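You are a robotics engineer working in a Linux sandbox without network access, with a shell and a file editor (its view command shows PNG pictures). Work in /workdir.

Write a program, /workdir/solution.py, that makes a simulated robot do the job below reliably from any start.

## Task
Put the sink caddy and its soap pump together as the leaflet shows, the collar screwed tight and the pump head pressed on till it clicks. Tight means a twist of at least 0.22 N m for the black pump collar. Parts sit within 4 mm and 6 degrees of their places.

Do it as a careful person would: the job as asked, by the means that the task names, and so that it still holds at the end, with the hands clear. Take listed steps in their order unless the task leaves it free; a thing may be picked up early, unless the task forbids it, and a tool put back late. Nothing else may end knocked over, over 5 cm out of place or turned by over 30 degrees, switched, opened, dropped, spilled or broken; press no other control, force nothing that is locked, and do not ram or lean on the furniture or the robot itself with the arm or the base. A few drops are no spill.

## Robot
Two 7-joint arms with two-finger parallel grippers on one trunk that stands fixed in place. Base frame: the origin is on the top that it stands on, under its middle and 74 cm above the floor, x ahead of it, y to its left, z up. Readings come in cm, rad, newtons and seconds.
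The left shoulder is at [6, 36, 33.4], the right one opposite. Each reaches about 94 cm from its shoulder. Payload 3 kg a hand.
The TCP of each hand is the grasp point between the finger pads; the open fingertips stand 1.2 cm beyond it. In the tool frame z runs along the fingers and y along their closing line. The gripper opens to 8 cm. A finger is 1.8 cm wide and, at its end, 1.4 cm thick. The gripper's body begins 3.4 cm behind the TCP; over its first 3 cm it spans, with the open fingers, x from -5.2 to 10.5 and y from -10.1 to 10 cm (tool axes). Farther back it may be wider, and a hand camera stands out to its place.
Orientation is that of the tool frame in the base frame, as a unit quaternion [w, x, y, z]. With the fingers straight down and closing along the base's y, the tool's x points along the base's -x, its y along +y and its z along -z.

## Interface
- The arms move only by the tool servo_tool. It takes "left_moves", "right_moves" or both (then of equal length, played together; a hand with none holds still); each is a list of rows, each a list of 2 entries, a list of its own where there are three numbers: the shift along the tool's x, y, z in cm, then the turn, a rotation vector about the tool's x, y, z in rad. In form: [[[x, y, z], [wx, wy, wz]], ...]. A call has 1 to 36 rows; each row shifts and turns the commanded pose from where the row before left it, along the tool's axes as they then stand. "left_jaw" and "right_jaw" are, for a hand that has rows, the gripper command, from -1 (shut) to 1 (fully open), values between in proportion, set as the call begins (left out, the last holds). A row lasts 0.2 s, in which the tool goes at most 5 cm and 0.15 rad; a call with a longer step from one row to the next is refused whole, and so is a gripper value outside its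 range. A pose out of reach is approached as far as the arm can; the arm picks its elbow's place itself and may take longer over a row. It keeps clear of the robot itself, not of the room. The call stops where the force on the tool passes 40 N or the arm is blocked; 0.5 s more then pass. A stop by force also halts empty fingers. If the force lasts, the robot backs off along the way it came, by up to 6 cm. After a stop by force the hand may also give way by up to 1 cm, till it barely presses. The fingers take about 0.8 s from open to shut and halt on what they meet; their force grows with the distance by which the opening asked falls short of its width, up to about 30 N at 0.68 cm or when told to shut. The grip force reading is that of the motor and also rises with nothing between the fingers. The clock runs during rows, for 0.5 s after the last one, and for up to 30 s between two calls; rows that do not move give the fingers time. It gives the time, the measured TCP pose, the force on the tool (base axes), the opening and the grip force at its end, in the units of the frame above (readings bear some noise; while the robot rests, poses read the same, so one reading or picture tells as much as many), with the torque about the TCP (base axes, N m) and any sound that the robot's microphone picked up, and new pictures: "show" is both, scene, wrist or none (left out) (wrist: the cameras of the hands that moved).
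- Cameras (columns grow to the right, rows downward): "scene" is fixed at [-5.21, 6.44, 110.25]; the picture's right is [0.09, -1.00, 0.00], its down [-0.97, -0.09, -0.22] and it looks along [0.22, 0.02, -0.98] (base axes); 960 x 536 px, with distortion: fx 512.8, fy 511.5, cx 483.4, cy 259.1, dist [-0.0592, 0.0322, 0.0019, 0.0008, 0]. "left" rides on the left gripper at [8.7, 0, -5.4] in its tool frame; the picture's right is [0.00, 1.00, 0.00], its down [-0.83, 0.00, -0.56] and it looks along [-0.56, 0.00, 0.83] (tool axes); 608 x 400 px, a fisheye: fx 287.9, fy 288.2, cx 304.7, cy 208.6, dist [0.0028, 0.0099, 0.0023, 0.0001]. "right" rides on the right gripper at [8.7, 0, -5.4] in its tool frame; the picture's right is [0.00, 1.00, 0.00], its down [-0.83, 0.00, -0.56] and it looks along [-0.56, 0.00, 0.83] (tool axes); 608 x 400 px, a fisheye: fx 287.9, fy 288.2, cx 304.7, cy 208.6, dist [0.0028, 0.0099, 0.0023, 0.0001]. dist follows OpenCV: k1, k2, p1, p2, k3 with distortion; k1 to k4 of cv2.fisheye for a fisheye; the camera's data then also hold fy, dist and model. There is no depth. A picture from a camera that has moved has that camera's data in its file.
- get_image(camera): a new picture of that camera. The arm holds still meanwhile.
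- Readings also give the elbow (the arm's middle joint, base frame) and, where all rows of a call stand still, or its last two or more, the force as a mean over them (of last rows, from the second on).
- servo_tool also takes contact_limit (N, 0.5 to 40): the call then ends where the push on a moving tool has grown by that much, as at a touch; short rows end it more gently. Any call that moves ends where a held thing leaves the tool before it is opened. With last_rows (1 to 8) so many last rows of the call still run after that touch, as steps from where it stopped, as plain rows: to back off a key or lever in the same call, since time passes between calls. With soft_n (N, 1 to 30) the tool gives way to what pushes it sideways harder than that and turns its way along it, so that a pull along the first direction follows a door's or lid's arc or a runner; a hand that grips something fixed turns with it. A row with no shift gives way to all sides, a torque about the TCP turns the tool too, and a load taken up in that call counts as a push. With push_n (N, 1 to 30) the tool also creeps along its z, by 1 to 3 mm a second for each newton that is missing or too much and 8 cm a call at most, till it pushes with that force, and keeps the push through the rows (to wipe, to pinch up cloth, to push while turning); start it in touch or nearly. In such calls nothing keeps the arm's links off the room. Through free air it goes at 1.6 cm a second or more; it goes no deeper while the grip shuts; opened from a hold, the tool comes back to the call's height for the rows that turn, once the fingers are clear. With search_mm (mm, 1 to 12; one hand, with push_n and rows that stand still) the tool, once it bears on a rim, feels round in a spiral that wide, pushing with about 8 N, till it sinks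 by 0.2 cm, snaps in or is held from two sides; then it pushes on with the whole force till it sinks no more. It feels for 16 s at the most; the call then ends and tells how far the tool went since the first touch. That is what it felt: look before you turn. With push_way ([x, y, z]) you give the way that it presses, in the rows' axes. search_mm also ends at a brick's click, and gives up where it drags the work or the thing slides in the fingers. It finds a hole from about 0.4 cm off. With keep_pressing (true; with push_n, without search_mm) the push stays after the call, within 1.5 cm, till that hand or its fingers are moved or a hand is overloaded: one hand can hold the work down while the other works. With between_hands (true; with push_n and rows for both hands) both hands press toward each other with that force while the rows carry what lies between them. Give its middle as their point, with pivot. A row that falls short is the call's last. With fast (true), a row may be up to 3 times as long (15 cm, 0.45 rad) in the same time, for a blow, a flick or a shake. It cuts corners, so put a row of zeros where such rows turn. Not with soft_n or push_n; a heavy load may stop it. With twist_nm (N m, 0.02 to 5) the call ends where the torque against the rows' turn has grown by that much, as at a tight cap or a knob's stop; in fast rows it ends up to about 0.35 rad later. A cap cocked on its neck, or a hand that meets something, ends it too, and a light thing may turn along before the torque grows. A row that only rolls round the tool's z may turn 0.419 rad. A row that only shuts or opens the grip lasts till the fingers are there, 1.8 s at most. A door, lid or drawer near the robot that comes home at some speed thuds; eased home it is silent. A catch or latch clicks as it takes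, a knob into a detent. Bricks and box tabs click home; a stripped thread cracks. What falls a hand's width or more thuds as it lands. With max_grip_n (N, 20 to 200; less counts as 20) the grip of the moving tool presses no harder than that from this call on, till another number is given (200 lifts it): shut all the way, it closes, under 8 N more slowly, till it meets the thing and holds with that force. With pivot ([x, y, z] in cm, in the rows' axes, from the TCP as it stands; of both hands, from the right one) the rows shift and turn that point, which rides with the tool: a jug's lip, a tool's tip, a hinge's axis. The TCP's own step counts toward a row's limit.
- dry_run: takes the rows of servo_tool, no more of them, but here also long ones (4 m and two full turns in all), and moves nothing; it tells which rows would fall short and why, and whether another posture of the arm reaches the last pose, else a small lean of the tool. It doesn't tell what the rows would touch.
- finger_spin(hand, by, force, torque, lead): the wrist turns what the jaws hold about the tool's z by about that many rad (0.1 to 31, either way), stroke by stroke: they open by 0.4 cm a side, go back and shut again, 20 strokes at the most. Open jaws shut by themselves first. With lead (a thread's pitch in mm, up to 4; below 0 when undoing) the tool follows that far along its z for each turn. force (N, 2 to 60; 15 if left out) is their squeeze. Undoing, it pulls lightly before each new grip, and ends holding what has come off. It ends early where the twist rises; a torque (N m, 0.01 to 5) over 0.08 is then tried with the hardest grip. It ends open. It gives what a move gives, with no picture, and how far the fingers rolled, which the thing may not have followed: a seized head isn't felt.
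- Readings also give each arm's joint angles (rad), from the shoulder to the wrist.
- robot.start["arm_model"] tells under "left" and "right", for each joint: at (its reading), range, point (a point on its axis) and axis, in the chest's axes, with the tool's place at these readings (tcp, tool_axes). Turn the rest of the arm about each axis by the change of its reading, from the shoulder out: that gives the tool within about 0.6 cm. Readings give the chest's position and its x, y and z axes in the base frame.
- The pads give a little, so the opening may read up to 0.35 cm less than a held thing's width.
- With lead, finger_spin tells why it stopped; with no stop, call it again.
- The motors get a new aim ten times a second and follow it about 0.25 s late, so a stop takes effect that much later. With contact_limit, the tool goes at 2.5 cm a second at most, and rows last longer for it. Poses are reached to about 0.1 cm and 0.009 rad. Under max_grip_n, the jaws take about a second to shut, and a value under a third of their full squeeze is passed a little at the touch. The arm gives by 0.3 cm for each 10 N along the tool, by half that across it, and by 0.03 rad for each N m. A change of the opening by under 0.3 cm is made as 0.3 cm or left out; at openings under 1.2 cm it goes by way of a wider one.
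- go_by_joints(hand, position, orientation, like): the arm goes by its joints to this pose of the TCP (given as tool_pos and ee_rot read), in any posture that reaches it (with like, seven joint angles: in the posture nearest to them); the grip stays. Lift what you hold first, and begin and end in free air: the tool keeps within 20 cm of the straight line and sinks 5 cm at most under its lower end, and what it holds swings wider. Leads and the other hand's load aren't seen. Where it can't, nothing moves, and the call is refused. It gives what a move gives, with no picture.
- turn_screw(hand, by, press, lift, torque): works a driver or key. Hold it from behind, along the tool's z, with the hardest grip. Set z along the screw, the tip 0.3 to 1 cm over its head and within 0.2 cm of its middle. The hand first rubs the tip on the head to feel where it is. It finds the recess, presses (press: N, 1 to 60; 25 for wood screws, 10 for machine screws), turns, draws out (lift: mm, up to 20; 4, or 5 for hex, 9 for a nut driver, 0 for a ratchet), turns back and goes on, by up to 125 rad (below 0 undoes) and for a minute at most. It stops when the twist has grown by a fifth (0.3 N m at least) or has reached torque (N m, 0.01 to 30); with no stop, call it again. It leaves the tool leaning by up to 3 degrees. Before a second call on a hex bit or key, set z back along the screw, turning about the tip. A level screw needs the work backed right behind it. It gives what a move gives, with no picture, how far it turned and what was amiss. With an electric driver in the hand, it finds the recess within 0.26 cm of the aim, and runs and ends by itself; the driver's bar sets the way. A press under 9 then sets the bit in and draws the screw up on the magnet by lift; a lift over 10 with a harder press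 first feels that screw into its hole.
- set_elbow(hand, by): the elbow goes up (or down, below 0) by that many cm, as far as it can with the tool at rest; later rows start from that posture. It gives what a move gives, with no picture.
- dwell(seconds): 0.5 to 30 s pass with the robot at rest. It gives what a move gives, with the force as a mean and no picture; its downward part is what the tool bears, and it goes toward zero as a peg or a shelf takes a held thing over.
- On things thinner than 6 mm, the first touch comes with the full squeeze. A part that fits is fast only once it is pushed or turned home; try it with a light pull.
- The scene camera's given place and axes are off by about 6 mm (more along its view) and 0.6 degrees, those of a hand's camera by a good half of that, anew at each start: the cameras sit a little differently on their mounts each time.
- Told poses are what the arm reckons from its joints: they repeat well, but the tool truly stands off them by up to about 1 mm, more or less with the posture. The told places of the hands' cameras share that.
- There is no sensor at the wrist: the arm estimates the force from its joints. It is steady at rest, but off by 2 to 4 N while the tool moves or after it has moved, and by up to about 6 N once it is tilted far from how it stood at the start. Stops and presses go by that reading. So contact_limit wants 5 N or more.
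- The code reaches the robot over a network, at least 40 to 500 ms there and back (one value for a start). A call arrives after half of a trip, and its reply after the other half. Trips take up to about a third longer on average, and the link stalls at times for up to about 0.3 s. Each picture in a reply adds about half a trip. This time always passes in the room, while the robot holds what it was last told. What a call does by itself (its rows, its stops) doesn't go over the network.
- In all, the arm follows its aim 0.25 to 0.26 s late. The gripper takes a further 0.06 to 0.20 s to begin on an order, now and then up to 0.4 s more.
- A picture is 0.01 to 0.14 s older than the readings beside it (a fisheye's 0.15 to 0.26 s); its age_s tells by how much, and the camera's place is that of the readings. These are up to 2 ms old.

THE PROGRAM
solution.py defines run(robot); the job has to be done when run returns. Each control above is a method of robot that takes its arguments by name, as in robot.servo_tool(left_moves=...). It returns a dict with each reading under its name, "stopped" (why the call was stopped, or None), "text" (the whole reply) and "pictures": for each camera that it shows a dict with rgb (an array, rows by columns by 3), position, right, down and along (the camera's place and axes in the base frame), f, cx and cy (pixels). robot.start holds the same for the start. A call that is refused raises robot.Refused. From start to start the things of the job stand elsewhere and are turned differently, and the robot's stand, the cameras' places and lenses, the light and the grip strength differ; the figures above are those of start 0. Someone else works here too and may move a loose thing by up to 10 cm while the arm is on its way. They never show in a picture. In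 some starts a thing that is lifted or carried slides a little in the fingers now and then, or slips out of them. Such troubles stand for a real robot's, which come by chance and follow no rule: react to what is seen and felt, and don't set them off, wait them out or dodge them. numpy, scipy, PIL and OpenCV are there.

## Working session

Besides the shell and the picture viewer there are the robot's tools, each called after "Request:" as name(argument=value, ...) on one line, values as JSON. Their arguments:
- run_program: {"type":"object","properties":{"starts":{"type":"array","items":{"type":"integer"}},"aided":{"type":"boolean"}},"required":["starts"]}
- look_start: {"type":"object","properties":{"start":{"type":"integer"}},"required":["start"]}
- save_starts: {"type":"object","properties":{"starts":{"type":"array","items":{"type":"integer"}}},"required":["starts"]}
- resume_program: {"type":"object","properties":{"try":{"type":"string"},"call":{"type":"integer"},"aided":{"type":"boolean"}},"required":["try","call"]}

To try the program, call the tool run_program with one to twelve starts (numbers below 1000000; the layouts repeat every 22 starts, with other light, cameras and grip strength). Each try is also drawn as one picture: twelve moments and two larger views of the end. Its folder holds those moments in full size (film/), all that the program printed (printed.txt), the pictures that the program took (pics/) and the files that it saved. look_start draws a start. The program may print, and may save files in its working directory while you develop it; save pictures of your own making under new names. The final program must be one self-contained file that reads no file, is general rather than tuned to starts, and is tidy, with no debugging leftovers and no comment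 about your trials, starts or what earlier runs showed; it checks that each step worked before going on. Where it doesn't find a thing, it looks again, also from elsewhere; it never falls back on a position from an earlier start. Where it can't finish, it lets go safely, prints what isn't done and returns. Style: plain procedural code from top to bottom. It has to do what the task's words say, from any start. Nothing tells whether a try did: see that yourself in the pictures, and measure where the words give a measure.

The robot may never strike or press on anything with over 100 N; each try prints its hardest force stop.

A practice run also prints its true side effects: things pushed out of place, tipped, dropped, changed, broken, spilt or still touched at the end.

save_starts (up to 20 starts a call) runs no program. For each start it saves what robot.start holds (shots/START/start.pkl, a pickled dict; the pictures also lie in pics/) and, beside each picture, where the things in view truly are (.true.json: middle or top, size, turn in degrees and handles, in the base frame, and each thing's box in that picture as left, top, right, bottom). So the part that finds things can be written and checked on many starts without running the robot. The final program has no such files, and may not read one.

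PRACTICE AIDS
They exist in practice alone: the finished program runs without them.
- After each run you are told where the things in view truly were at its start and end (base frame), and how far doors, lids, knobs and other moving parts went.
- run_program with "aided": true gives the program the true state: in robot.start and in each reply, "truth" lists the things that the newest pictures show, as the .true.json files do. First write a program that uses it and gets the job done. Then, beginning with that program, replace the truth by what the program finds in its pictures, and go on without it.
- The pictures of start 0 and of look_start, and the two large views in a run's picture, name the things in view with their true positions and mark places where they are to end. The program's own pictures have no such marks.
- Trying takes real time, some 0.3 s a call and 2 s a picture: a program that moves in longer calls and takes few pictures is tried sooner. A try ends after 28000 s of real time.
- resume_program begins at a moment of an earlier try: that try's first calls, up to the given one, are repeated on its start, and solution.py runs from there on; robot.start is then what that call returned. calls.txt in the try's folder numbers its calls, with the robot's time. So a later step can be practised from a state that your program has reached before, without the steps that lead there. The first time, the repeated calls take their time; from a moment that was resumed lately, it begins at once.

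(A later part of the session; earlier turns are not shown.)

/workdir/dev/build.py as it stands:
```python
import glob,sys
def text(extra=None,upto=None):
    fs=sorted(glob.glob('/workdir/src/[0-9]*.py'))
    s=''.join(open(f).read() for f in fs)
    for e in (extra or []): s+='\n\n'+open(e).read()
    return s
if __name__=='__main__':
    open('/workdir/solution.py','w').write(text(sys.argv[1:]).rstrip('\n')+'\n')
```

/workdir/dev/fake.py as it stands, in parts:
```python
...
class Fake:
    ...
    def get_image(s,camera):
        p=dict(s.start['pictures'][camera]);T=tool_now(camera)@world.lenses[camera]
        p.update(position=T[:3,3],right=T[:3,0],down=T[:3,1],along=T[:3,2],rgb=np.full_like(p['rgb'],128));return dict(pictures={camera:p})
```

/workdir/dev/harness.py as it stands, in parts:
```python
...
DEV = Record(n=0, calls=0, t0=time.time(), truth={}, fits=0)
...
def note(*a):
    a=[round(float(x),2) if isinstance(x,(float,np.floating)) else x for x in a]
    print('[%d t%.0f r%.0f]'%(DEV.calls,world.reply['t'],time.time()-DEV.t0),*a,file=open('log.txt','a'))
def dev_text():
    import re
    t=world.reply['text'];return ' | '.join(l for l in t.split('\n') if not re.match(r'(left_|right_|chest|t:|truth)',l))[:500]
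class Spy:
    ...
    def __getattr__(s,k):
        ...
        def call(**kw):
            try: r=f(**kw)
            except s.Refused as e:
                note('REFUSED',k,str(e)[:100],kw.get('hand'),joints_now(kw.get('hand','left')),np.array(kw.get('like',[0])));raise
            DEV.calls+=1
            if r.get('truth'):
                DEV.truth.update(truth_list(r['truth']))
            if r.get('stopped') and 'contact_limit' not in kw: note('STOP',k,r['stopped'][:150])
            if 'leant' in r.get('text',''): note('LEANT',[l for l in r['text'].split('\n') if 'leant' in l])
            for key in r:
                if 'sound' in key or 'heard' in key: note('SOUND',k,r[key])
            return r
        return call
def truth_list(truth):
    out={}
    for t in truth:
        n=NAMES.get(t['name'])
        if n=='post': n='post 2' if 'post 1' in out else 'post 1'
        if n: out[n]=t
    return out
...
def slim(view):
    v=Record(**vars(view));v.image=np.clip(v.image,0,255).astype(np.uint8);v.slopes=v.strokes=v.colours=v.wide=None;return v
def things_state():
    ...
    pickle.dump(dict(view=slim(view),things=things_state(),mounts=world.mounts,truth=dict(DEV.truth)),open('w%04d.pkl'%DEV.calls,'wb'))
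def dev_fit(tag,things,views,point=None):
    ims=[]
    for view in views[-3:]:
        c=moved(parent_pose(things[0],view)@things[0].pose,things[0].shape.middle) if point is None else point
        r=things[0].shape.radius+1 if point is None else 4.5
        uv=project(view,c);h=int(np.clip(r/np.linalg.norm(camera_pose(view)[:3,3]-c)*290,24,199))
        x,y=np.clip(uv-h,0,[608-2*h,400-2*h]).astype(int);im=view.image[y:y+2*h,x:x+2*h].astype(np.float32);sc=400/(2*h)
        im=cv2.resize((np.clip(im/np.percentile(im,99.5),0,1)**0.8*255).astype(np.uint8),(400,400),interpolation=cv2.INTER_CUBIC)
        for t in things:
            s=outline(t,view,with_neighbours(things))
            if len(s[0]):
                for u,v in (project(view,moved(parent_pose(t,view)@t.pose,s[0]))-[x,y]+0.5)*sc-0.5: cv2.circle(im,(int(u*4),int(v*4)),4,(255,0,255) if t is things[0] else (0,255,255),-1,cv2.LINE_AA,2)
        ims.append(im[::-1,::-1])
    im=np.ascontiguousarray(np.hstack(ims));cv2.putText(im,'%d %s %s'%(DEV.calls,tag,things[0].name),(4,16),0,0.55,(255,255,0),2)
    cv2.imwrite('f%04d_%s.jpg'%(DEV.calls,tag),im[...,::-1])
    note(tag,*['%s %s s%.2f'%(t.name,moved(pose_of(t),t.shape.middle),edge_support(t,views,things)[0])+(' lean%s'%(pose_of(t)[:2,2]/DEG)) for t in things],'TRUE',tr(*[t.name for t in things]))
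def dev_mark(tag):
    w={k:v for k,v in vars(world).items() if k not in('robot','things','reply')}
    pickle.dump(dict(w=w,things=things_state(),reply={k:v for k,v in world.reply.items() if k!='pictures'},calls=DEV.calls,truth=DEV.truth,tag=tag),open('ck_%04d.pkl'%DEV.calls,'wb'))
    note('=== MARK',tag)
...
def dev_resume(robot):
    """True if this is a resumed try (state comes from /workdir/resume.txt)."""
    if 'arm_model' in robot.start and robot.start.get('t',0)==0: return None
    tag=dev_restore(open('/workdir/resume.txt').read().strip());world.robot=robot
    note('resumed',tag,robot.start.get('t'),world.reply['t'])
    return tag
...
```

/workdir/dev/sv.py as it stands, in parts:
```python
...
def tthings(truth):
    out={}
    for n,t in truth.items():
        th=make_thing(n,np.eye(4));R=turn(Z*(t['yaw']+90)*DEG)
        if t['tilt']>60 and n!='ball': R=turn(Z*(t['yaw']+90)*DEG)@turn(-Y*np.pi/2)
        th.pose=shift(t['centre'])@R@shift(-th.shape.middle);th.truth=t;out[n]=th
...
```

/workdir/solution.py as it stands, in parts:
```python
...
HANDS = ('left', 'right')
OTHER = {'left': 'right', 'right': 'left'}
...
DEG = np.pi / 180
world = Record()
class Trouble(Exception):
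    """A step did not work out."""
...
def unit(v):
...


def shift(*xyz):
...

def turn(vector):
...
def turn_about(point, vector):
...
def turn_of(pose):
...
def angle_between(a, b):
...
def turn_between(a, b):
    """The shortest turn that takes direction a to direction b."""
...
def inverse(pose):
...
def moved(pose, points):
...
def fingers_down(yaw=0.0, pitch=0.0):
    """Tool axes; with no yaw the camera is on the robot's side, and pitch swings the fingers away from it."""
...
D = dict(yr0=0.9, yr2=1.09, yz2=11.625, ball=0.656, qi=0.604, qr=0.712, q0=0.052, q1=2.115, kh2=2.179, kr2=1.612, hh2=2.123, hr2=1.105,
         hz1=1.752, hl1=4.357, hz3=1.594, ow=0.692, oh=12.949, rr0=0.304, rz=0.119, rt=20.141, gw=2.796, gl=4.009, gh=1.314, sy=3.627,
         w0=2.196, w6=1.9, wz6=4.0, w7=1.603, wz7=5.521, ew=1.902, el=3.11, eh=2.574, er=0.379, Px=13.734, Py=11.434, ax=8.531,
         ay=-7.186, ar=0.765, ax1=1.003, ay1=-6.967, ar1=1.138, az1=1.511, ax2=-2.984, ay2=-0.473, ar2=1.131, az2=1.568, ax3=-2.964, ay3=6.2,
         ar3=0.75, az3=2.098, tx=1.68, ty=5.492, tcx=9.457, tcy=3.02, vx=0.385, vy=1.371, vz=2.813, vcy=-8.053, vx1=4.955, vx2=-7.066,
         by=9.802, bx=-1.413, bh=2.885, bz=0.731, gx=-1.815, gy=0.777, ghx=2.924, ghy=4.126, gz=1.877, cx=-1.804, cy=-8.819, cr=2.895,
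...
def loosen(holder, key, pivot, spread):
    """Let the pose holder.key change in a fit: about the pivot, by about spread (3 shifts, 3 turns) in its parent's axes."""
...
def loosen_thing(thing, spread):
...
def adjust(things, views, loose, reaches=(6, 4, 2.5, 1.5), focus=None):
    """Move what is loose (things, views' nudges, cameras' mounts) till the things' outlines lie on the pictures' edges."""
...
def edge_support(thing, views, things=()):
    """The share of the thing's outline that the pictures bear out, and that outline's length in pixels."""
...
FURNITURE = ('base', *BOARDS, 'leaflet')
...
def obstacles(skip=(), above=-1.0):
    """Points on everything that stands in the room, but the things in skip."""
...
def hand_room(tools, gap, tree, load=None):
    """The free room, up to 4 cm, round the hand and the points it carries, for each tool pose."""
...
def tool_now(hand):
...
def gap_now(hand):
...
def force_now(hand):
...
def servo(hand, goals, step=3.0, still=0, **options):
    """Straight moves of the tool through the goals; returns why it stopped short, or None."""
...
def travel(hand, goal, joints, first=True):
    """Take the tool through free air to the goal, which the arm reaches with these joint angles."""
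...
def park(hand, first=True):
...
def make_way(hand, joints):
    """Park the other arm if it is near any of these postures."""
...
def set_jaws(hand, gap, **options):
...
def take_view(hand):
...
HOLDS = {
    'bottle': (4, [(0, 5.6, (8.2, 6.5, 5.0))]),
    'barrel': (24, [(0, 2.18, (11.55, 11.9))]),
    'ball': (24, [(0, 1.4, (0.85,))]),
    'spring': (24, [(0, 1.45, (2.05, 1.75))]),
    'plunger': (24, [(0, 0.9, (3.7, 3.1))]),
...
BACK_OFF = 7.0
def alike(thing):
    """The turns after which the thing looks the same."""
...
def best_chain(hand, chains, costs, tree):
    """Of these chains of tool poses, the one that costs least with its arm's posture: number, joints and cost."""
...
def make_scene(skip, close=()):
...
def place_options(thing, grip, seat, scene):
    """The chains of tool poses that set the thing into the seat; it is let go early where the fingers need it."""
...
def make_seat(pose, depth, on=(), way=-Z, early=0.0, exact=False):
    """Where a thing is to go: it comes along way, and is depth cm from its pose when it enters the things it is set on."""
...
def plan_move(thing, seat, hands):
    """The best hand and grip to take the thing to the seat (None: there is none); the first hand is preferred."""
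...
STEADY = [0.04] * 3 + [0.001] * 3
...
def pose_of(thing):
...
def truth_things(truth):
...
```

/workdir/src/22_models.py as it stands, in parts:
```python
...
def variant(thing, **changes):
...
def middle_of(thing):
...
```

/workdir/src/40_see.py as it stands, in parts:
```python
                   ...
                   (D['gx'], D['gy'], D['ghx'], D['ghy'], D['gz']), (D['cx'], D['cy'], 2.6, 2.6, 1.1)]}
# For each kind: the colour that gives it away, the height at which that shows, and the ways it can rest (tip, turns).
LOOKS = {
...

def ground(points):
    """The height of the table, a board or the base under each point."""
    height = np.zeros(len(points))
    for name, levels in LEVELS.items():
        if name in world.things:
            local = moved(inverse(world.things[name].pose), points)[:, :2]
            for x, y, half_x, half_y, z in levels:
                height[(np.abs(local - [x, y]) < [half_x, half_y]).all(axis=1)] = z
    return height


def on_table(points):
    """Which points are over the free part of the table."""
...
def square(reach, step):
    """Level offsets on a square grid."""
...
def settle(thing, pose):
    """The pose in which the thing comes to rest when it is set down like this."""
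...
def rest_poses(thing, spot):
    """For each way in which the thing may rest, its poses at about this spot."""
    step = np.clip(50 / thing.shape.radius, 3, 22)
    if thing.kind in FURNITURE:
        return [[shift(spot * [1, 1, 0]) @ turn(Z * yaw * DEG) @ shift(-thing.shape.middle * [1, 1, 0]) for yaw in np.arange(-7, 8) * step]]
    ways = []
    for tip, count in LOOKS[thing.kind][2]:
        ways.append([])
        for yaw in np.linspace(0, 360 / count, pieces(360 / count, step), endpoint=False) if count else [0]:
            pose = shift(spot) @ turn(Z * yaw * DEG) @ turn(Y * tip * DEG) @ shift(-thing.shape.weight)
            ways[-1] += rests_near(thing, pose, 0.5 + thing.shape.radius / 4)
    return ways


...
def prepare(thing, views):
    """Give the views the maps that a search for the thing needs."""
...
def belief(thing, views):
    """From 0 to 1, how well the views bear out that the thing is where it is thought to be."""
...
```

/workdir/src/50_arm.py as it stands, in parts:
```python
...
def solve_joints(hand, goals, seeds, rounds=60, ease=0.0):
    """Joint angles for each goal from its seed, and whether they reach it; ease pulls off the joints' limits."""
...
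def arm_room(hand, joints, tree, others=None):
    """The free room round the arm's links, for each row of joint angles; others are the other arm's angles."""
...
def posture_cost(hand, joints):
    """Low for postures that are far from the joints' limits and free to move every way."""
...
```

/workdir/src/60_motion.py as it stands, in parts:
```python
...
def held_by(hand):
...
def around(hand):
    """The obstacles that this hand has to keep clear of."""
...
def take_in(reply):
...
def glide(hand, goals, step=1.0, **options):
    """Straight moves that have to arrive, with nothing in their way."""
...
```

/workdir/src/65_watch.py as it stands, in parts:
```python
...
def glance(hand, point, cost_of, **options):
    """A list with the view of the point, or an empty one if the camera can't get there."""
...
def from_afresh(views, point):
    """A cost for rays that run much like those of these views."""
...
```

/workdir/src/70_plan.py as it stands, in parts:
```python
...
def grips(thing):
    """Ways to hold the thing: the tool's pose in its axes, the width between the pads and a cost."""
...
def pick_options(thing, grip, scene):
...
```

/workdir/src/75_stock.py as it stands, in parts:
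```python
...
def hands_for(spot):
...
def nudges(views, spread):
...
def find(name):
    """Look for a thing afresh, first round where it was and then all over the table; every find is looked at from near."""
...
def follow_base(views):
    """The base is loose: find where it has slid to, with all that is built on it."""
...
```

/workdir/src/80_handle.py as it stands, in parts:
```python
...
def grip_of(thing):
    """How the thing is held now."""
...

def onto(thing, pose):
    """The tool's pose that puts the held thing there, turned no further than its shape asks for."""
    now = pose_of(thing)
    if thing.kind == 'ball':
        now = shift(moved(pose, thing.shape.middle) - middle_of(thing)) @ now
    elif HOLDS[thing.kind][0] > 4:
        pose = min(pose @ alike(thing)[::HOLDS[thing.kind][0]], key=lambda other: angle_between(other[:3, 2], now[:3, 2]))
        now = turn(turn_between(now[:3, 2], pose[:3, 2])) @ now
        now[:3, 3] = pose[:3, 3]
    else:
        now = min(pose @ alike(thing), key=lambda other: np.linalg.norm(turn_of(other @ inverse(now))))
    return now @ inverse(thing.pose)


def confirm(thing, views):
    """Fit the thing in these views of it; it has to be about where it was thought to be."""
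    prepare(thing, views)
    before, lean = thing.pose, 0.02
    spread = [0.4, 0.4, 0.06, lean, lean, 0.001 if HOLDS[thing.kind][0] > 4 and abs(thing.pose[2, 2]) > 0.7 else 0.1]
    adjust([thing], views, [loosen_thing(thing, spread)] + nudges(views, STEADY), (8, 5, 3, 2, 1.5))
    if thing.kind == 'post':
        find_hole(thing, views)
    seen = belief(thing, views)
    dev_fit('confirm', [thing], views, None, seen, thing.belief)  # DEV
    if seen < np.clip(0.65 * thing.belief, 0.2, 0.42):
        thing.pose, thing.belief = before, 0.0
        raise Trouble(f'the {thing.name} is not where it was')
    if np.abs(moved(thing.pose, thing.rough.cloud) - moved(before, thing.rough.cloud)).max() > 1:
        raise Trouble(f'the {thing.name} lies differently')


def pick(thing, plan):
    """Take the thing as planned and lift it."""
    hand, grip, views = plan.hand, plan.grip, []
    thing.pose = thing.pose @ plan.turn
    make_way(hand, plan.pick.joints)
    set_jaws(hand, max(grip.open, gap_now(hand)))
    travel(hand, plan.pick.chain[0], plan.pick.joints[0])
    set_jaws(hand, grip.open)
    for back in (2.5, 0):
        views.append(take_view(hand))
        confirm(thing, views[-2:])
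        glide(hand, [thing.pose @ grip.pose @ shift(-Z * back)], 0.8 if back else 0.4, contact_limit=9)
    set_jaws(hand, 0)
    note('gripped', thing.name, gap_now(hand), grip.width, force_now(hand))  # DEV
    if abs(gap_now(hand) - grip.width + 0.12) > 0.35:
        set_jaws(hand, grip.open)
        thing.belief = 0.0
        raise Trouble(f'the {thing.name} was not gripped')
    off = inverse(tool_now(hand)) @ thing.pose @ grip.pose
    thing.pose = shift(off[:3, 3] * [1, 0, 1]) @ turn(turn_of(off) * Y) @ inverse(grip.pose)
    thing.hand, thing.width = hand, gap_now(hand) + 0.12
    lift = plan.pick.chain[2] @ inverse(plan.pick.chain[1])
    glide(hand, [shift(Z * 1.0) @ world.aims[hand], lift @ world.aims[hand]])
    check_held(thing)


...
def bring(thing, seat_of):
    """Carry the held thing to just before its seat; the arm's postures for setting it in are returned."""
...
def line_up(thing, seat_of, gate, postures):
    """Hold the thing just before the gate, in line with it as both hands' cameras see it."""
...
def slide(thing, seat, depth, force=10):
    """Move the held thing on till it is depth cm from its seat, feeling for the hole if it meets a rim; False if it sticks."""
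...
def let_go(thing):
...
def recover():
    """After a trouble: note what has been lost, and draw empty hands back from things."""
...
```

```bash
cd /workdir; cat > src/85_places.py <<'E'
# ---------------------------------------------------------------- where the leaflet wants the things

# For each thing: what it rests on and where, in the base's axes; how far above that it is let go, how deep it has then
# gone in, and how much sooner it may be let go.
PLACES = {
    'bottle': ('base', (D['bx'], D['by'], 0.63), 0, 1.77, 0.4),
    'barrel': ('bottle', (0, 0, 1.0), 0, 10.6, 0.8),
    'ball': ('barrel', (0, 0, 7.0), 4.8, 0, 0.4),
    'spring': ('barrel', (0, 0, 8.4), 2.3, 1.1, 0.6),
    'plunger': ('barrel', (0, 0, 10.6), 0, 1.2, 0.6),
    'collar': ('barrel', (0, 0, 9.4), 0.9, 4.6, 0.2),
    'head': ('collar', (0, 0, 4.35), 0, 1.15, 0),
    'post 1': ('base', (D['sx'], D['sy1'], 0.4), 0, 2.0, 0.4),
    'post 2': ('base', (D['sx'], D['sy2'], 0.4), 0, 2.0, 0.4),
    'cup': ('base', (D['cx'], D['cy'], 1.1), 0, 1.3, 0.4),
    'grid': ('base', (D['gx'], D['gy'], 1.86), 0, 0.5, 0.2),
    'stone': ('base', (D['gx'], D['gy'], 3.2), 0, 0.5, 0.2),
    'brush': ('cup', (0, 0, 0.4), 0, 3.6, 0.6)}
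RAIL_IN = 18.37
LAY_ROLL = 33 * DEG


def place_of(name):
    """The pose in which the thing is to end."""
    things = world.things
    if name == 'rail':
        far, near = (moved(things[post].pose, Z * D['oz']) for post in ('post 1', 'post 2'))
        return shift(near + unit(far - near) * (RAIL_IN - D['ow'])) @ turn(turn_between(Z, near - far))
    parent, offset = PLACES[name][:2]
    pose = things['base'].pose.copy()
    pose[:3, 3] = things[parent].pose[:3, 3] + pose[:3, :3] @ offset
    if name in ('ball', 'spring', 'plunger', 'collar'):
        pose[:2, 3] = moved(things['barrel'].pose, Z * D['yz'])[:2]
    return pose


def seat_of(name):
    """Where and how the thing is let go. The rail leaves no room for an upright hand, so grid and stone are laid in aslant."""
    place = place_of(name)
    if name == 'rail':
        return make_seat(place, RAIL_IN, ['post 1', 'post 2'], -place[:3, 2])
    parent, _, lift, depth, early = PLACES[name]
    if name in ('grid', 'stone'):
        half, back, up = (D['gw'], 0.65, 0.6) if name == 'grid' else (D['ew'], -0.65, -0.1)
        place = place @ shift(-half - back, 0, up) @ turn(-Y * LAY_ROLL) @ shift(half, 0, 0)
    return make_seat(shift(Z * lift) @ place, depth, [parent, 'grid'] if name in CADDY else [parent, *PUMP], early=early)


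def gates_of(name):
    """The narrow places on the way in: how far from the seat, which height of the thing enters what, and the slack there."""
    if name == 'rail':
        return [Record(depth=depth, height=0, targets=[post], slack=0.15)
                for depth, post in ((RAIL_IN, 'post 2'), (RAIL_IN - D['sy1'] + D['sy2'], 'post 1'))]
    parent, _, _, depth, _ = PLACES[name]
    height = D['tz'] if name == 'barrel' else 0
    return [Record(depth=depth - height, height=height, targets=[parent], slack=0.25 if name in ('grid', 'stone', 'brush') else 0.12)]


def misfit(thing):
    """How far the thing's middle is from its place, in the base's axes, and by what angle it is turned from it."""
    place = place_of(thing.name)
    offset = (middle_of(thing) - moved(place, thing.shape.middle)) @ world.things['base'].pose[:3, :3]
    return offset, np.linalg.norm(turn_of(matched(thing, place) @ inverse(pose_of(thing))))


def views_of(point, ignore):
    """A view of the point by each hand, from where it is if that will do."""
    views = []
    for hand in sorted(HANDS, key=lambda hand: np.linalg.norm(tool_now(hand)[:3, 3] - point)):
        views += glance(hand, point, from_afresh(views, point), ignore=ignore, content=6)
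    return views


def fit_at_place(name, lifts=(0,)):
    """Look at the thing with both hands' cameras and fit it at its place, or as it was let go; returns its misfit."""
    thing = world.things[name]
    top = moved(place_of(name), thing.shape.middle) + Z * thing.shape.middle[2] * 0.8 * (name != 'rail')
    views = views_of(top, [name, *seat_of(name).on])
    follow_base(views)
    prepare(thing, views)
    starts = [shift(Z * lift) @ matched(thing, place_of(name)) for lift in lifts] + [thing.pose]
    fits, lean = [], min(0.05, 0.15 / thing.shape.radius)
    for thing.pose in starts:
        adjust([thing], views, [loosen_thing(thing, [0.2, 0.2, 0.2, lean, lean, 0.06])] + nudges(views, STEADY), (5, 3, 2, 1.5))
        fits.append((belief(thing, views) * (0.9 if fits else 1), thing.pose))
    thing.belief, thing.pose = max(fits, key=lambda entry: entry[0])
    dev_fit('after', [thing], views, top, np.array([fit[0] for fit in fits]), *misfit(thing))  # DEV
    return misfit(thing) if thing.belief > 0.2 else (np.full(3, np.inf), np.inf)


def in_bore(name):
    """Whether the ball or the spring is seen deep in the barrel, from straight above."""
    thing, mouth = world.things[name], moved(world.things['barrel'].pose, Z * D['yz'])
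    thing.pose = place_of(name)
    hand = min(HANDS, key=lambda hand: np.linalg.norm(tool_now(hand)[:3, 3] - mouth))
    views = glance(hand, mouth, lambda rays: 300 * angle_between(rays, -Z) ** 2, distances=(13, 15), ignore=PUMP, content=0)
    if views:
        prepare(thing, views)
        dev_fit('bore', [world.things['barrel']], views, mouth, belief(thing, views), world.heard, size=1.6)  # DEV
    return 'thud' not in world.heard


def in_place(name):
    """Whether the thing is seen to sit in its place; the collar need not be screwed down yet."""
    if name in ('ball', 'spring'):
        return in_bore(name)
    offset, angle = fit_at_place(name, {'collar': (0.9, 0), 'head': (0, 0.8), 'grid': (0, 0.5)}.get(name, (0,)))
    for _ in range(3 if name in ('grid', 'stone') else 0):
        if -2 < offset[0] < 0.1 and abs(offset[1]) < 0.5 and angle < 0.3 and (offset[0] < -0.18 or offset[2] > 0.18 or angle > 3.5 * DEG):
            push_back(world.things[name], max(-offset[0], 0.1))
            offset, angle = fit_at_place(name)
    if name == 'collar':
        return np.linalg.norm(offset[:2]) < 0.4 and -0.3 < offset[2] < 1.5 and angle < 10 * DEG
    if name == 'head':
        return np.linalg.norm(offset[:2]) < 0.45 and -0.4 < offset[2] < 1.1 and angle < 0.6
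    return np.linalg.norm(offset[:2]) < (0.32 if name == 'stone' else 0.45) and abs(offset[2]) < 0.35 and angle < 5 * DEG


E
cat > src/90_steps.py <<'E'
# ---------------------------------------------------------------- the steps

def come_down(tools, gap, skip):
    """Bring a hand, open by gap, down to one of these poses; the hand is returned."""
    chains = np.stack([shift(Z * 6) @ tools, tools], axis=1)
    costs = np.where(hand_room(tools, gap, obstacles(skip)) > 0.1, 0.0, np.inf)
    ways = {hand: best_chain(hand, chains, costs, obstacles()) for hand in HANDS}
    hand = min(HANDS, key=lambda hand: ways[hand].cost + 0.05 * np.linalg.norm((tool_now(hand) - tools[0])[:3, 3]))
    if not np.isfinite(ways[hand].cost):
        raise Trouble(f'no hand gets at the {skip[0]}')
    make_way(hand, ways[hand].joints)
    travel(hand, ways[hand].chain[0], ways[hand].joints[0])
    set_jaws(hand, gap)
    glide(hand, [ways[hand].chain[1]], 0.6, contact_limit=9)
    return hand


def push_back(thing, distance):
    """Push the grid or the stone toward the posts with the outside of an open finger."""
    base = world.things['base'].pose
    points = moved(inverse(base) @ thing.pose, thing.shape.cloud)
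    middle = moved(inverse(base), middle_of(thing))
    face, tip = middle[0] - np.ptp(thing.shape.cloud[:, 0]) / 2, 2.7 if thing.kind == 'grid' else 3.9
    start = min(points[:, 0].min(), face) - 0.5
    hand = come_down(np.array([base @ shift(start - 5.34, middle[1], tip + 1.2) @ fingers_down(yaw * DEG) for yaw in (90, 270)]), 8, [thing.name])
    before = world.aims[hand]
    stop = servo(hand, [shift(base[:3, 0] * (face + distance - start)) @ before], 0.1, contact_limit=6)
    note('pushed', thing.name, distance, stop, force_now(hand))  # DEV
    thing.pose = shift(base[:3, 0] * distance) @ thing.pose
    servo(hand, [before], 0.5)
    glide(hand, [shift(Z * 6) @ before])


def tighten_collar():
    """Screw the collar down till the twist rises; one that binds before it is down is undone a little first."""
    collar = world.things['collar']
    for attempt in range(4):
        place = place_of('collar')
        lowest = place[2, 3] + 2.65
        spot = [*collar.pose[:2, 3] * 0.5 + place[:2, 3] * 0.5, max(collar.pose[2, 3] + 2.3, lowest)]
        hand = come_down(np.array([shift(spot) @ fingers_down(yaw * DEG) for yaw in range(0, 360, 30)]), 5.5, ['collar'])
        park(OTHER[hand])
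        tight = False
        for by in [-3.0] * (attempt > 0 and collar.pose[2, 3] > place[2, 3] + 0.35) + [6.3] * 6:
            take_in(world.robot.finger_spin(hand=hand, by=by, force=20, torque=0.3, lead=3.0 * np.sign(by)))
            world.aims[hand] = tool_now(hand)
            note('spin', tool_now(hand)[:3, 3], gap_now(hand), dev_text())  # DEV
            tight = by > 0 and 'rose to the torque' in world.reply['text']
            if tight:
                break
            if tool_now(hand)[2, 3] < lowest:
                servo(hand, [shift(Z * (lowest - tool_now(hand)[2, 3])) @ tool_now(hand)])
        set_jaws(hand, 6)
        glide(hand, [shift(Z * BACK_OFF) @ tool_now(hand)])
        offset, angle = fit_at_place('collar', (0, 0.45, 0.9))
        if tight and abs(offset[2]) < 0.3 and angle < 6 * DEG:
            return
        if np.linalg.norm(offset) > 1.6:
            break
    raise Trouble('the collar does not go tight')


def finish_head():
    """Press the head till it has clicked, and turn its spout to the front."""
    head = world.things['head']
    for _ in range(5):
        offset, _ = misfit(head)
        twist = turn_of(place_of('head') @ inverse(head.pose))[2]
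        spot = moved(place_of('head'), Z * offset[2])
        if 'snap' not in world.heard and offset[2] > 0.15:
            hand = come_down(np.array([shift(spot + Z * 4.1) @ fingers_down(yaw * DEG) for yaw in range(0, 360, 45)]), 0, ['head'])
            servo(hand, [shift(-Z * 2.2) @ world.aims[hand]], 0.1, contact_limit=28)
            note('pressed', world.reply['stopped'], force_now(hand), world.heard)  # DEV
        elif abs(twist) > 3.5 * DEG:
            yaw = turn_of(head.pose)[2]
            hand = come_down(np.array([shift(spot + Z * 1.8) @ fingers_down(yaw + side) for side in (0, np.pi)]), 4.2, ['head'])
            set_jaws(hand, 0)
            servo(hand, [turn_about(spot, Z * twist) @ world.aims[hand]], still=2)
            set_jaws(hand, 4.2)
        else:
            return
        glide(hand, [shift(Z * BACK_OFF) @ tool_now(hand)])
        if np.linalg.norm(fit_at_place('head', (0, 0.8))[0]) > 1.3:
            break
    raise Trouble('the head does not sit right')


def went_through(thing, gate):
    """Feed the rail's tip into a post's hole; False if it pushes the post instead."""
    seat, post = seat_of('rail'), world.things[gate.targets[0]]
    free = slide(thing, seat, gate.depth - 0.9)
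    views, before, fits = [take_view(OTHER[thing.hand])], post.pose, []
    for push in (0, 0.45, 0.9):
        post.pose = turn_about(before[:3, 3] + Z, np.cross(Z, seat.way) * push / 10.6) @ before
        adjust([post], views, [loosen(post, 'pose', moved(post.pose, Z * D['oz']), [0.1, 0.1, 0.02, 0.02, 0.02, 0.002])], (3, 2, 1.5))
        fits.append((edge_support(post, views)[0], (moved(post.pose, Z * D['oz']) - moved(before, Z * D['oz'])) @ seat.way))
    dev_fit('through', [post], views, None, np.array(fits).ravel())  # DEV
    post.pose = before
    return free and max(fits)[1] < 0.6


def set_in(thing):
    """Take the held thing to its seat and let it go there."""
    hand, name = thing.hand, thing.name
    postures = bring(thing, seat_of)
    for gate in gates_of(name):
        for attempt in range(3):
            line_up(thing, seat_of, gate, postures)
            seat = seat_of(name)
            earlies = np.arange(0, seat.early + 0.01, 0.1)
            tools = [shift(-seat.way * early) @ onto(thing, seat.pose) for early in earlies]
            early = earlies[np.argmax(np.minimum(hand_room(tools, min(8, thing.width + 1), around(hand)), 0.08))]
            world.heard = ''
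            if went_through(thing, gate) if name == 'rail' else slide(thing, seat, 0.8 if name == 'head' else early):
                break
        else:
            servo(hand, [shift(-seat.way * (seat.depth + 2)) @ onto(thing, seat.pose)], 0.5)
            raise Trouble(f'the {name} does not go in')
    if name == 'rail':
        slide(thing, seat, 0)
    if name == 'head':
        servo(hand, [shift(-Z * 0.55) @ onto(thing, seat.pose)], 0.08, contact_limit=22)
        note('pressed', world.reply['stopped'], force_now(hand), world.heard, pose_of(thing)[:3, 3] - seat.pose[:3, 3])  # DEV
        servo(hand, [onto(thing, seat.pose) if 'snap' in world.heard else tool_now(hand)], 0.2)
    let_go(thing)


def spare_seats(thing):
    """Seats on a free patch of the table, for each way in which the thing can rest."""
    spots = world.origin + square(36, 2)
    spots = spots[on_table(spots)]
    room = np.minimum(obstacles([thing.name]).query(spots + Z * 0.5)[0], np.hypot(spots[:, 0] + 1, spots[:, 1]) - 8)
    spot = spots[np.argmax(np.minimum(room, thing.shape.radius + 7) - 0.15 * np.linalg.norm(spots - world.origin + X * 14, axis=1))]
    return [make_seat(shift(Z * 0.1) @ settle(thing, shift(spot) @ turn(Z * yaw * DEG) @ lying @ shift(-thing.shape.weight)), 0, early=0.4)
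            for lying, _ in ways_to_rest(thing) for yaw in (0, 90, 180, 270)]


def set_aside(thing):
    """Set the thing down on the table, so that it can be taken from there to its seat."""
    for seat in spare_seats(thing):
        later = variant(thing, hand=None, pose=seat.pose)
        if thing.hand:
            chains, costs = place_options(thing, grip_of(thing), seat, make_scene([thing.name]))
            plan = np.isfinite(best_chain(thing.hand, chains, costs, around(thing.hand)).cost)
        else:
            plan = plan_move(thing, seat, hands_for(middle_of(thing)))
        if plan and plan_move(later, seat_of(thing.name), hands_for(seat.pose[:3, 3])):
            note('aside', thing.name, seat.pose[:3, 3], seat.pose[:3, 2])  # DEV
            if not thing.hand:
                pick(thing, plan)
            bring(thing, lambda _: seat)
            servo(thing.hand, [onto(thing, seat.pose)], 0.3, contact_limit=7)
            thing.belief = 0.0
            return let_go(thing)
    raise Trouble(f'there is no way to grip the {thing.name}')


def install(name):
    """Fetch the thing and put it in its place, trying again after every trouble."""
    for attempt in range(10):
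        thing = world.things[name]
        try:
            if thing.hand is None:
                thing = find(name) if thing.belief < 0.25 else thing
                plan = plan_move(thing, seat_of(name), HANDS if name in PUMP else HANDS[::-1])
                note('plan', name, plan and (plan.hand, round(plan.cost, 1), plan.grip.pose[:3, 3], plan.grip.pose[:3, 2], plan.pick.joints[0]))  # DEV
                if plan is None:
                    set_aside(thing)
                    continue
                pick(thing, plan)
            elif thing.awkward:
                set_aside(thing)
                continue
            set_in(thing)
        except Trouble as trouble:
            print(f'{name}: {trouble}')
            note('TROUBLE', name, trouble)  # DEV
            recover()
        thing = world.things[name]
        if thing.hand is None and np.linalg.norm((middle_of(thing) - moved(place_of(name), thing.shape.middle))[:2]) < 3 and in_place(name):
            return
    raise Trouble(f'the {name} does not get into its place')


def build():
    for name in PUMP + CADDY:
        if name not in world.built:
            dev_mark(name)  # DEV
            install(name)
            if name == 'collar':
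                tighten_collar()
            if name == 'head':
                finish_head()
            world.built.append(name)


def clear_hands():
    """Set down whatever is still held, and take both hands away from the work."""
    for hand in sorted(HANDS, key=lambda hand: tool_now(hand)[2, 3]):
        for _ in range(3):
            try:
                for thing in held_by(hand):
                    servo(hand, [shift(-Z * tool_now(hand)[2, 3]) @ world.aims[hand]], 0.4, contact_limit=7)
                    let_go(thing)
                park(hand)
            except Trouble:
                recover()


def run(robot):
    wake(robot)
    try:
        take_stock()
        build()
        print('The caddy and its pump are put together.')
    except Trouble as trouble:
        print(f"Giving up, as {trouble}. Not done: {', '.join(name for name in PUMP + CADDY if name not in world.built)}.")
    clear_hands()
E
python - <<'E'
def sub(f,a,b,n=1):
    s=open(f).read();assert a in s,(f,a);open(f,'w').write(s.replace(a,b) if n==0 else s.replace(a,b,n))
f='/workdir/src/80_handle.py'
s=open(f).read();i=s.index('def onto(');j=s.index('def confirm(')
s=s[:i]+'''def matched(thing, pose):
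    """Of the poses in which the thing looks as it does in this one, the one that is turned least from how it is now."""
    now, count = pose_of(thing), HOLDS[thing.kind][0]
    if thing.kind == 'ball':
        return shift(moved(pose, thing.shape.middle) - middle_of(thing)) @ now
    if count <= 4:
        return min(pose @ alike(thing), key=lambda other: np.linalg.norm(turn_of(other @ inverse(now))))
    pose = min(pose @ alike(thing)[::count], key=lambda other: angle_between(other[:3, 2], now[:3, 2]))
    now = turn(turn_between(now[:3, 2], pose[:3, 2])) @ now
    return shift((pose - now)[:3, 3]) @ now


def onto(thing, pose):
    """The tool's pose that puts the held thing there."""
    return matched(thing, pose) @ inverse(thing.pose)


'''+s[j:]
open(f,'w').write(s)
sub(f,"thing.hand, thing.width = hand, gap_now(hand) + 0.12","thing.hand, thing.width, thing.awkward = hand, gap_now(hand) + 0.12, False")
f='/workdir/src/40_see.py'
s=open(f).read();i=s.index("# For each kind: the colour");j=s.index("def ground(")
s=s[:i]+'''# For each kind: the colour that gives it away, the height at which that shows, and the ways in which it can rest
# (how it is tipped, how it is rolled before that, and how many times it looks the same in a turn on the table).
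LOOKS = {
    'base': ('green', 2.4, []), 'pump board': ('blue', 0.8, []), 'caddy board': ('blue', 0.8, []),
    'bottle': ('pale', 5, [(0, 0, 4), (90, 0, 1)]),
    'barrel': ('pale', 1.2, [(88, 0, 1)]),
    'ball': ('glint', 1.0, [(0, 0, 0)]),
    'spring': ('gold', 1.0, [(0, 0, 0), (90, 0, 2)]),
    'plunger': ('red', 0.6, [(0, 0, 0), (94, 0, 1)]),
    'collar': ('black', 1.8, [(0, 0, 0), (180, 0, 0), (90, 0, 1)]),
    'head': ('steel', 1.7, [(0, 0, 1), (180, 0, 1)]),
    'post': ('wood', 1.0, [(90, 0, 2)]),
    'rail': ('steel', 0.7, [(89, 0, 1)]),
    'cup': ('orange', 2.5, [(0, 0, 0), (180, 0, 0), (90, 0, 1)]),
    'grid': ('wood', 1.2, [(0, 0, 2), (180, 0, 2)]),
    'brush': ('wood', 3.5, [(0, 0, 0), (93, 0, 1)]),
    'stone': ('stone', 2.0, [(0, 0, 2), (90, 0, 2)])}


def ways_to_rest(thing):
    return [(turn(Y * tip * DEG) @ turn(Z * roll * DEG), count) for tip, roll, count in LOOKS[thing.kind][2]]


'''+s[j:]
open(f,'w').write(s)
sub(f,"for tip, count in LOOKS[thing.kind][2]:","for lying, count in ways_to_rest(thing):")
sub(f,"@ turn(Y * tip * DEG) @ shift(-thing.shape.weight)","@ lying @ shift(-thing.shape.weight)")

f='/workdir/dev/harness.py'
sub(f,"def dev_fit(tag,things,views,point=None):","def dev_fit(tag,things,views,point=None,*extra,size=4.5):")
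sub(f,"if point is None else 4.5","if point is None else size")
sub(f,"for t in things],'TRUE'","for t in things],*extra,'TRUE'")
sub(f,"if 'sound' in key or 'heard' in key: note","if 'heard' in key and r[key]: note")
sub(f,"v.slopes=v.strokes=v.colours=v.wide=None","v.slopes=v.colours=v.wide=None")
sub(f,"""            if r.get('truth'):
                DEV.truth.update(truth_list(r['truth']))
""","""            if r.get('truth'):
                new=truth_list(r['truth'])
                for n,t in new.items():
                    old=DEV.truth.get(n)
                    if old and n[:4]!='post' and n!=getattr(DEV,'step',0) and np.abs(np.subtract(old['centre'],t['centre'])).max()>0.45: note('MOVED',n,old['centre'],t['centre'],t['tilt'])
                DEV.truth.update(new)
""")
sub(f,"def dev_mark(tag):\n","def dev_mark(tag):\n    DEV.step=tag\n")
open('/workdir/dev/main.py','w').write('''_run,_take_stock,_wake=run,take_stock,wake
def wake(robot):
    DEV.resumed=dev_resume(robot)
    if not DEV.resumed:
        _wake(robot);DEV.truth=truth_list(robot.start.get('truth') or [])
def take_stock():
    if not DEV.resumed: _take_stock()
def run(robot):
    try: _run(Spy(robot))
    except Exception: note(traceback.format_exc());print(traceback.format_exc()[-500:])
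    note('END cpu %.0f'%time.process_time());print('t %.0f cpu %.0f calls %d'%(world.reply['t'],time.process_time(),DEV.calls))
''')
open('/workdir/dev/build.py','w').write('''import glob,sys,re
fs=sorted(glob.glob('/workdir/src/[0-9]*.py'))
s=''.join(open(f).read().rstrip('\\n')+'\\n\\n\\n' for f in fs)
if sys.argv[1:]==['--final']:
    s=''.join(l for l in s.splitlines(True) if not l.rstrip().endswith('# DEV'))
else:
    for e in (sys.argv[1:] or ['/workdir/dev/harness.py','/workdir/dev/main.py']): s+='\\n\\n'+open(e).read()
open('/workdir/solution.py','w').write(s.rstrip('\\n')+'\\n')
''')
E
python dev/build.py; python -m pyflakes solution.py 2>&1 | head -20
```

```text
python3.13: No module named pyflakes
```

```bash
cd /workdir; cat > dev/dry.py <<'E'
# offline: whole flow on the kinematic fake with perception stubbed; usage dry.py start [first step]
import os,sys;os.makedirs('/tmp/fk',exist_ok=True);os.chdir('/tmp/fk')
exec(compile(open('/workdir/solution.py').read(),'solution.py','exec'));exec(open('/workdir/dev/fake.py').read())
def go(s,first=None):
    global search,pick
    d='/workdir/runs/015_start%d'%s;st=pickle.load(open(d+'/start.pkl','rb'));truth=pickle.load(open(d+'/truth.pkl','rb'))
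    f=Fake(st);G=globals();open('log.txt','w')
    TT=truth_things(truth)
    def search(name,*a,**k):
        t=variant(TT[name],belief=0.7)
        if name not in FURNITURE+('barrel','post 1','post 2','rail'): t.pose=settle(t,t.pose)
        return t
    def pick(thing,plan): f.grab=plan.grip.width;G['_pick'](thing,plan);f.grab=None
    def fs(**k): f.r['text']='rose to the torque';return f.r
    f.finger_spin=fs;f.r['text']=''
    def gi(camera):
        if camera=='scene': return dict(pictures={camera:st['pictures']['scene']})
        return Fake.get_image(f,camera)
    f.get_image=gi
    def ma(t,*a): t.pose=TT['leaflet'].pose;return .7
    G.update(dev_fit=lambda *a,**k:None,dev_view=lambda *a:None,adjust=lambda *a:None,belief=lambda *a:.7,edge_support=lambda *a:(.7,500),match_at=ma,find_hole=lambda *a:0,
             stroke_share=lambda t,v,o,b:1-np.linalg.norm(o,axis=1),dev_mark=lambda t:note('MARK',t))
    t0=time.time();run(f);print(s,'legs',f.legs,'%.0fs'%(time.time()-t0))
    os.system("grep -a 'TROUBLE\|REFUSED\|aside\|no glance\|glide missed' log.txt | cut -c1-200 | head -8; cp log.txt log%d.txt"%s)
_pick=pick
for s in sys.argv[1:]: go(int(s))
E
OPENBLAS_NUM_THREADS=1 timeout 550 python dev/dry.py 22 2>&1 | tail -20
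```

```text
/workdir/dev/dry.py:24: SyntaxWarning: invalid escape sequence '\|'
  os.system("grep -a 'TROUBLE\|REFUSED\|aside\|no glance\|glide missed' log.txt | cut -c1-200 | head -8; cp log.txt log%d.txt"%s)
```

```bash
cd /workdir; cut -c1-200 /tmp/fk/log.txt | tail -30; wc -l /tmp/fk/log.txt
```

```text
[177 t203 r106] in hand collar (0.7, array([ 0.33, -0.  ,  1.07]), 0) (0.62, array([ 0.33, -0.  ,  1.07]), 0) (0.62, array([ 0.15, -0.  ,  1.11]), -9)
[177 t203 r106] base [34.   5.8  1.2] 0.0 0.7 0.7 500 
[179 t205 r109] watch left 5.26 [37.59 33.65 30.19] [-0.04 -0.58 -0.14  2.71  0.43  1.25 -2.17]
[182 t209 r109] in hand collar (0.7, array([ 0.33, -0.  ,  1.07]), 0) (0.62, array([ 0.33, -0.  ,  1.07]), 0) (0.62, array([ 0.15, -0.  ,  1.11]), -9)
[182 t209 r109] miss collar [-0.   0.  -0.6]
[184 t214 r109] slid collar None short -0.0 [0. 0. 0.] [ 0. -0. -0.]
[189 t217 r110] base [34.   5.8  1.2] 0.0 0.7 0.7 500 
[194 t226 r111] spin [32.7  15.6  14.23] 5.5 rose to the torque
[198 t230 r114] watch left 8.34 [18.52 15.99 22.28] [ 0.49 -1.15  1.08  3.01  0.47  1.18 -1.54]
[201 t236 r116] base [34.   5.8  1.2] 0.0 0.7 0.7 500 
[201 t236 r116] MARK head
[201 t236 r125] plan head None
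[201 t236 r160] TROUBLE head there is no way to grip the head
[203 t238 r169] plan head None
[203 t238 r205] TROUBLE head there is no way to grip the head
[205 t239 r214] plan head None
[205 t239 r249] TROUBLE head there is no way to grip the head
[207 t241 r258] plan head None
[207 t241 r295] TROUBLE head there is no way to grip the head
[209 t242 r304] plan head None
[209 t242 r341] TROUBLE head there is no way to grip the head
[211 t243 r350] plan head None
[211 t243 r387] TROUBLE head there is no way to grip the head
[213 t245 r397] plan head None
[213 t245 r433] TROUBLE head there is no way to grip the head
[215 t246 r442] plan head None
[215 t246 r478] TROUBLE head there is no way to grip the head
[217 t248 r487] plan head None
[217 t248 r522] TROUBLE head there is no way to grip the head
[219 t249 r530] plan head None
107 /tmp/fk/log.txt
```

```bash
cd /workdir; cat > /tmp/d1.py <<'E'
exec(open('/workdir/dev/sv.py').read())
def setup(s):
    d='/workdir/runs/015_start%d'%s;st=pickle.load(open(d+'/start.pkl','rb'));truth=pickle.load(open(d+'/truth.pkl','rb'))
    wake(Record(start=st));T=world.things=tthings(truth);world.origin=T['base'].pose[:3,3]*[1,1,0];world.floor=world.lowest=0
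    world.reply=dict(world.reply)
    for h in HANDS: world.reply[h+'_joint angles']=world.arms[h].rest
    for n,t in T.items():
        if n not in FURNITURE+('barrel','post 1','post 2','rail'): t.pose=settle(t,t.pose)
    return T
if __name__=='__main__':
    T=setup(22)
    for n in PUMP[:-1]: T[n].pose=place_of(n)
    th=T['head'];seat=seat_of('head');print(th.pose,seat.pose)
    there,here=make_scene([th.name],seat.on),make_scene([th.name])
    for g in grips(th):
        a,b=pick_options(th,g,here);c,d=place_options(th,g,seat,there)
        if np.isfinite(b.min()+d.min()) and g.cost<0.3: print(g.pose[:3,1],g.pose[:3,2],b,d,[(best_chain(h,a,b,here.all).cost,best_chain(h,c,d,there.all).cost) for h in HANDS])
E
OPENBLAS_NUM_THREADS=1 python /tmp/d1.py | cut -c1-220 | sed 's/np.float64//g' | head -50
```

```text
[[-0.33  0.95  0.   16.5 ]
 [-0.95 -0.33  0.   41.66]
 [ 0.    0.    1.    0.  ]
 [ 0.    0.    0.    1.  ]] [[ 1.    0.    0.   32.7 ]
 [ 0.    1.    0.   15.6 ]
 [ 0.    0.    1.   15.38]
 [ 0.    0.    0.    1.  ]]
[0. 1. 0.] [-0.71  0.   -0.71] [0.68] [0.68] [((inf), (0.8704022561475717)), ((inf), (1.0500212257105022))]
[0. 1. 0.] [-0.5   0.   -0.87] [0.3] [0.3] [((inf), (0.5276541672171607)), ((inf), (0.7417486829651901))]
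[0. 1. 0.] [-0.26  0.   -0.97] [0.08] [0.08] [((inf), (0.5322927022111992)), ((inf), (0.560170317042094))]
[0. 1. 0.] [ 0.  0. -1.] [0.] [0.] [((inf), (1.2450781863168685)), ((inf), (0.2980272002556577))]
[0. 1. 0.] [ 0.26  0.   -0.97] [0.08] [0.08] [((inf), (3.7011723605568547)), ((inf), (0.41911987848750065))]
[-0. -1.  0.] [ 0.71 -0.   -0.71] [0.68] [0.68] [((inf), (inf)), ((inf), (1.4692874155532116))]
[-0. -1.  0.] [ 0.5  -0.   -0.87] [0.3] [0.3] [((inf), (5.519227807452214)), ((inf), (0.7355579729053827))]
[-0. -1.  0.] [ 0.26 -0.   -0.97] [0.08] [0.08] [((inf), (2.8970610704499005)), ((inf), (0.39237102754229375))]
[-0. -1.  0.] [-0.  0. -1.] [0.] [0.] [((inf), (1.319112580615156)), ((inf), (0.3113006928690798))]
[-0. -1.  0.] [-0.26  0.   -0.97] [0.08] [0.08] [((inf), (0.5979910880621763)), ((inf), (0.58581696697044))]
[-0.5   0.87  0.  ] [-0.61 -0.35 -0.71] [0.68] [0.83] [((inf), (1.127083290753196)), ((inf), (inf))]
[-0.5   0.87  0.  ] [-0.43 -0.25 -0.87] [0.3] [0.53] [((inf), (0.9417584336890973)), ((inf), (inf))]
[-0.5   0.87  0.  ] [-0.22 -0.13 -0.97] [0.08] [0.36] [((inf), (1.0686655778904193)), ((inf), (inf))]
[-0.5   0.87  0.  ] [ 0.  0. -1.] [0.] [0.3] [((inf), (1.5493594845425616)), ((inf), (0.5641165932259113))]
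[-0.5   0.87  0.  ] [ 0.22  0.13 -0.97] [0.08] [0.36] [((inf), (2.2494520711599675)), ((inf), (0.6639310873659737))]
[0.5  0.87 0.  ] [-0.61  0.35 -0.71] [0.68] [0.83] [((inf), (0.9816367793882208)), ((inf), (1.1954081082899257))]
[0.5  0.87 0.  ] [-0.43  0.25 -0.87] [0.3] [0.53] [((inf), (0.693547385536275)), ((inf), (0.8463200852712154))]
[0.5  0.87 0.  ] [-0.22  0.13 -0.97] [0.08] [0.36] [((inf), (0.7157972436344793)), ((inf), (0.6891451816622997))]
[0.5  0.87 0.  ] [ 0. -0. -1.] [0.] [0.3] [((inf), (1.535270641959341)), ((inf), (0.7672802354848178))]
[0.5  0.87 0.  ] [ 0.22 -0.13 -0.97] [0.08] [0.36] [((inf), (inf)), ((inf), (1.2901187958395557))]
[-0.5  -0.87  0.  ] [ 0.61 -0.35 -0.71] [0.68] [0.83] [((inf), (inf)), ((inf), (inf))]
[-0.5  -0.87  0.  ] [ 0.43 -0.25 -0.87] [0.3] [0.53] [((inf), (3.380941506477643)), ((inf), (0.9517227508761646))]
[-0.5  -0.87  0.  ] [ 0.22 -0.13 -0.97] [0.08] [0.36] [((inf), (inf)), ((inf), (0.6615595346548125))]
[-0.5  -0.87  0.  ] [-0.  0. -1.] [0.] [0.3] [((inf), (1.655373957556801)), ((inf), (0.6745756867210937))]
[-0.5  -0.87  0.  ] [-0.22  0.13 -0.97] [0.08] [0.36] [((inf), (0.8324909339513791)), ((inf), (0.6738686832760599))]
[ 0.5  -0.87  0.  ] [ 0.61  0.35 -0.71] [0.68] [0.83] [((inf), (2.3753707744686174)), ((inf), (1.7330634762999626))]
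[ 0.5  -0.87  0.  ] [ 0.43  0.25 -0.87] [0.3] [0.53] [((inf), (2.3373172533463165)), ((inf), (1.1882509194393114))]
[ 0.5  -0.87  0.  ] [ 0.22  0.13 -0.97] [0.08] [0.36] [((inf), (2.0851953361610027)), ((inf), (0.699667968743741))]
[ 0.5  -0.87  0.  ] [-0. -0. -1.] [0.] [0.3] [((inf), (1.5973551730697721)), ((inf), (0.6214798522177472))]
[ 0.5  -0.87  0.  ] [-0.22 -0.13 -0.97] [0.08] [0.36] [((inf), (1.1041251740670928)), ((inf), (inf))]
```

```bash
cd /workdir; cat > /tmp/d2.py <<'E'
exec(open('/tmp/d1.py').read().split("if __name__")[0])
T=setup(22)
for n in PUMP[:-1]: T[n].pose=place_of(n)
th=T['head'];here=make_scene([th.name]);arm=world.arms['left'];print(arm.point[:2],arm.low,arm.high, middle_of(th))
rng=np.random.default_rng(0)
for hand in HANDS:
  arm=world.arms[hand]
  for g in grips(th):
    a,b=pick_options(th,g,here)
    if not np.isfinite(b.min()) or g.cost>0.3: continue
    seeds=rng.uniform(arm.low,arm.high,(150,7))
    q,ok=solve_joints(hand,np.repeat(a[:,1],150,0),seeds,90,0.2)
    if not ok.any(): continue
    q=q[ok];r=arm_room(hand,q,here.all,world.arms[OTHER[hand]].rest);k=r.argmax()
    q2,ok2=solve_joints(hand,a[:,0],q[k],30)
    if r.max()>-2.5: print(hand,a[0,1,:3,2],a[0,1,:3,0],ok.sum(),r.max().round(1),q[k],posture_cost(hand,q[k:k+1]),ok2,arm_room(hand,q2,here.all,world.arms[OTHER[hand]].rest))
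E
OPENBLAS_NUM_THREADS=1 python /tmp/d2.py | cut -c1-220
```

```text
[[ 6.01 36.01 33.39]
 [ 6.01 36.01 33.39]] [-2.86 -1.73 -2.86  0.1  -2.86 -0.58 -3.65] [2.86 1.73 2.86 3.04 2.86 3.12 2.08] [17.1  43.4   1.17]
left [-0.23 -0.67 -0.71] [-0.23 -0.67  0.71] 63 -2.0 [ 2.84 -0.31  2.77  2.98  0.74  0.76 -0.23] [7.03] [ True] [-5.06]
left [-0.2  -0.17 -0.97] [ 0.73  0.63 -0.26] 15 -0.8 [-0.35  0.41 -0.57  2.97 -2.   -0.18 -1.35] [3.7] [ True] [1.39]
left [-0.53 -0.46 -0.71] [-0.53 -0.46  0.71] 68 -1.3 [-2.21 -0.84  2.12  2.88  1.12  1.23 -0.7 ] [1.71] [ True] [1.8]
```

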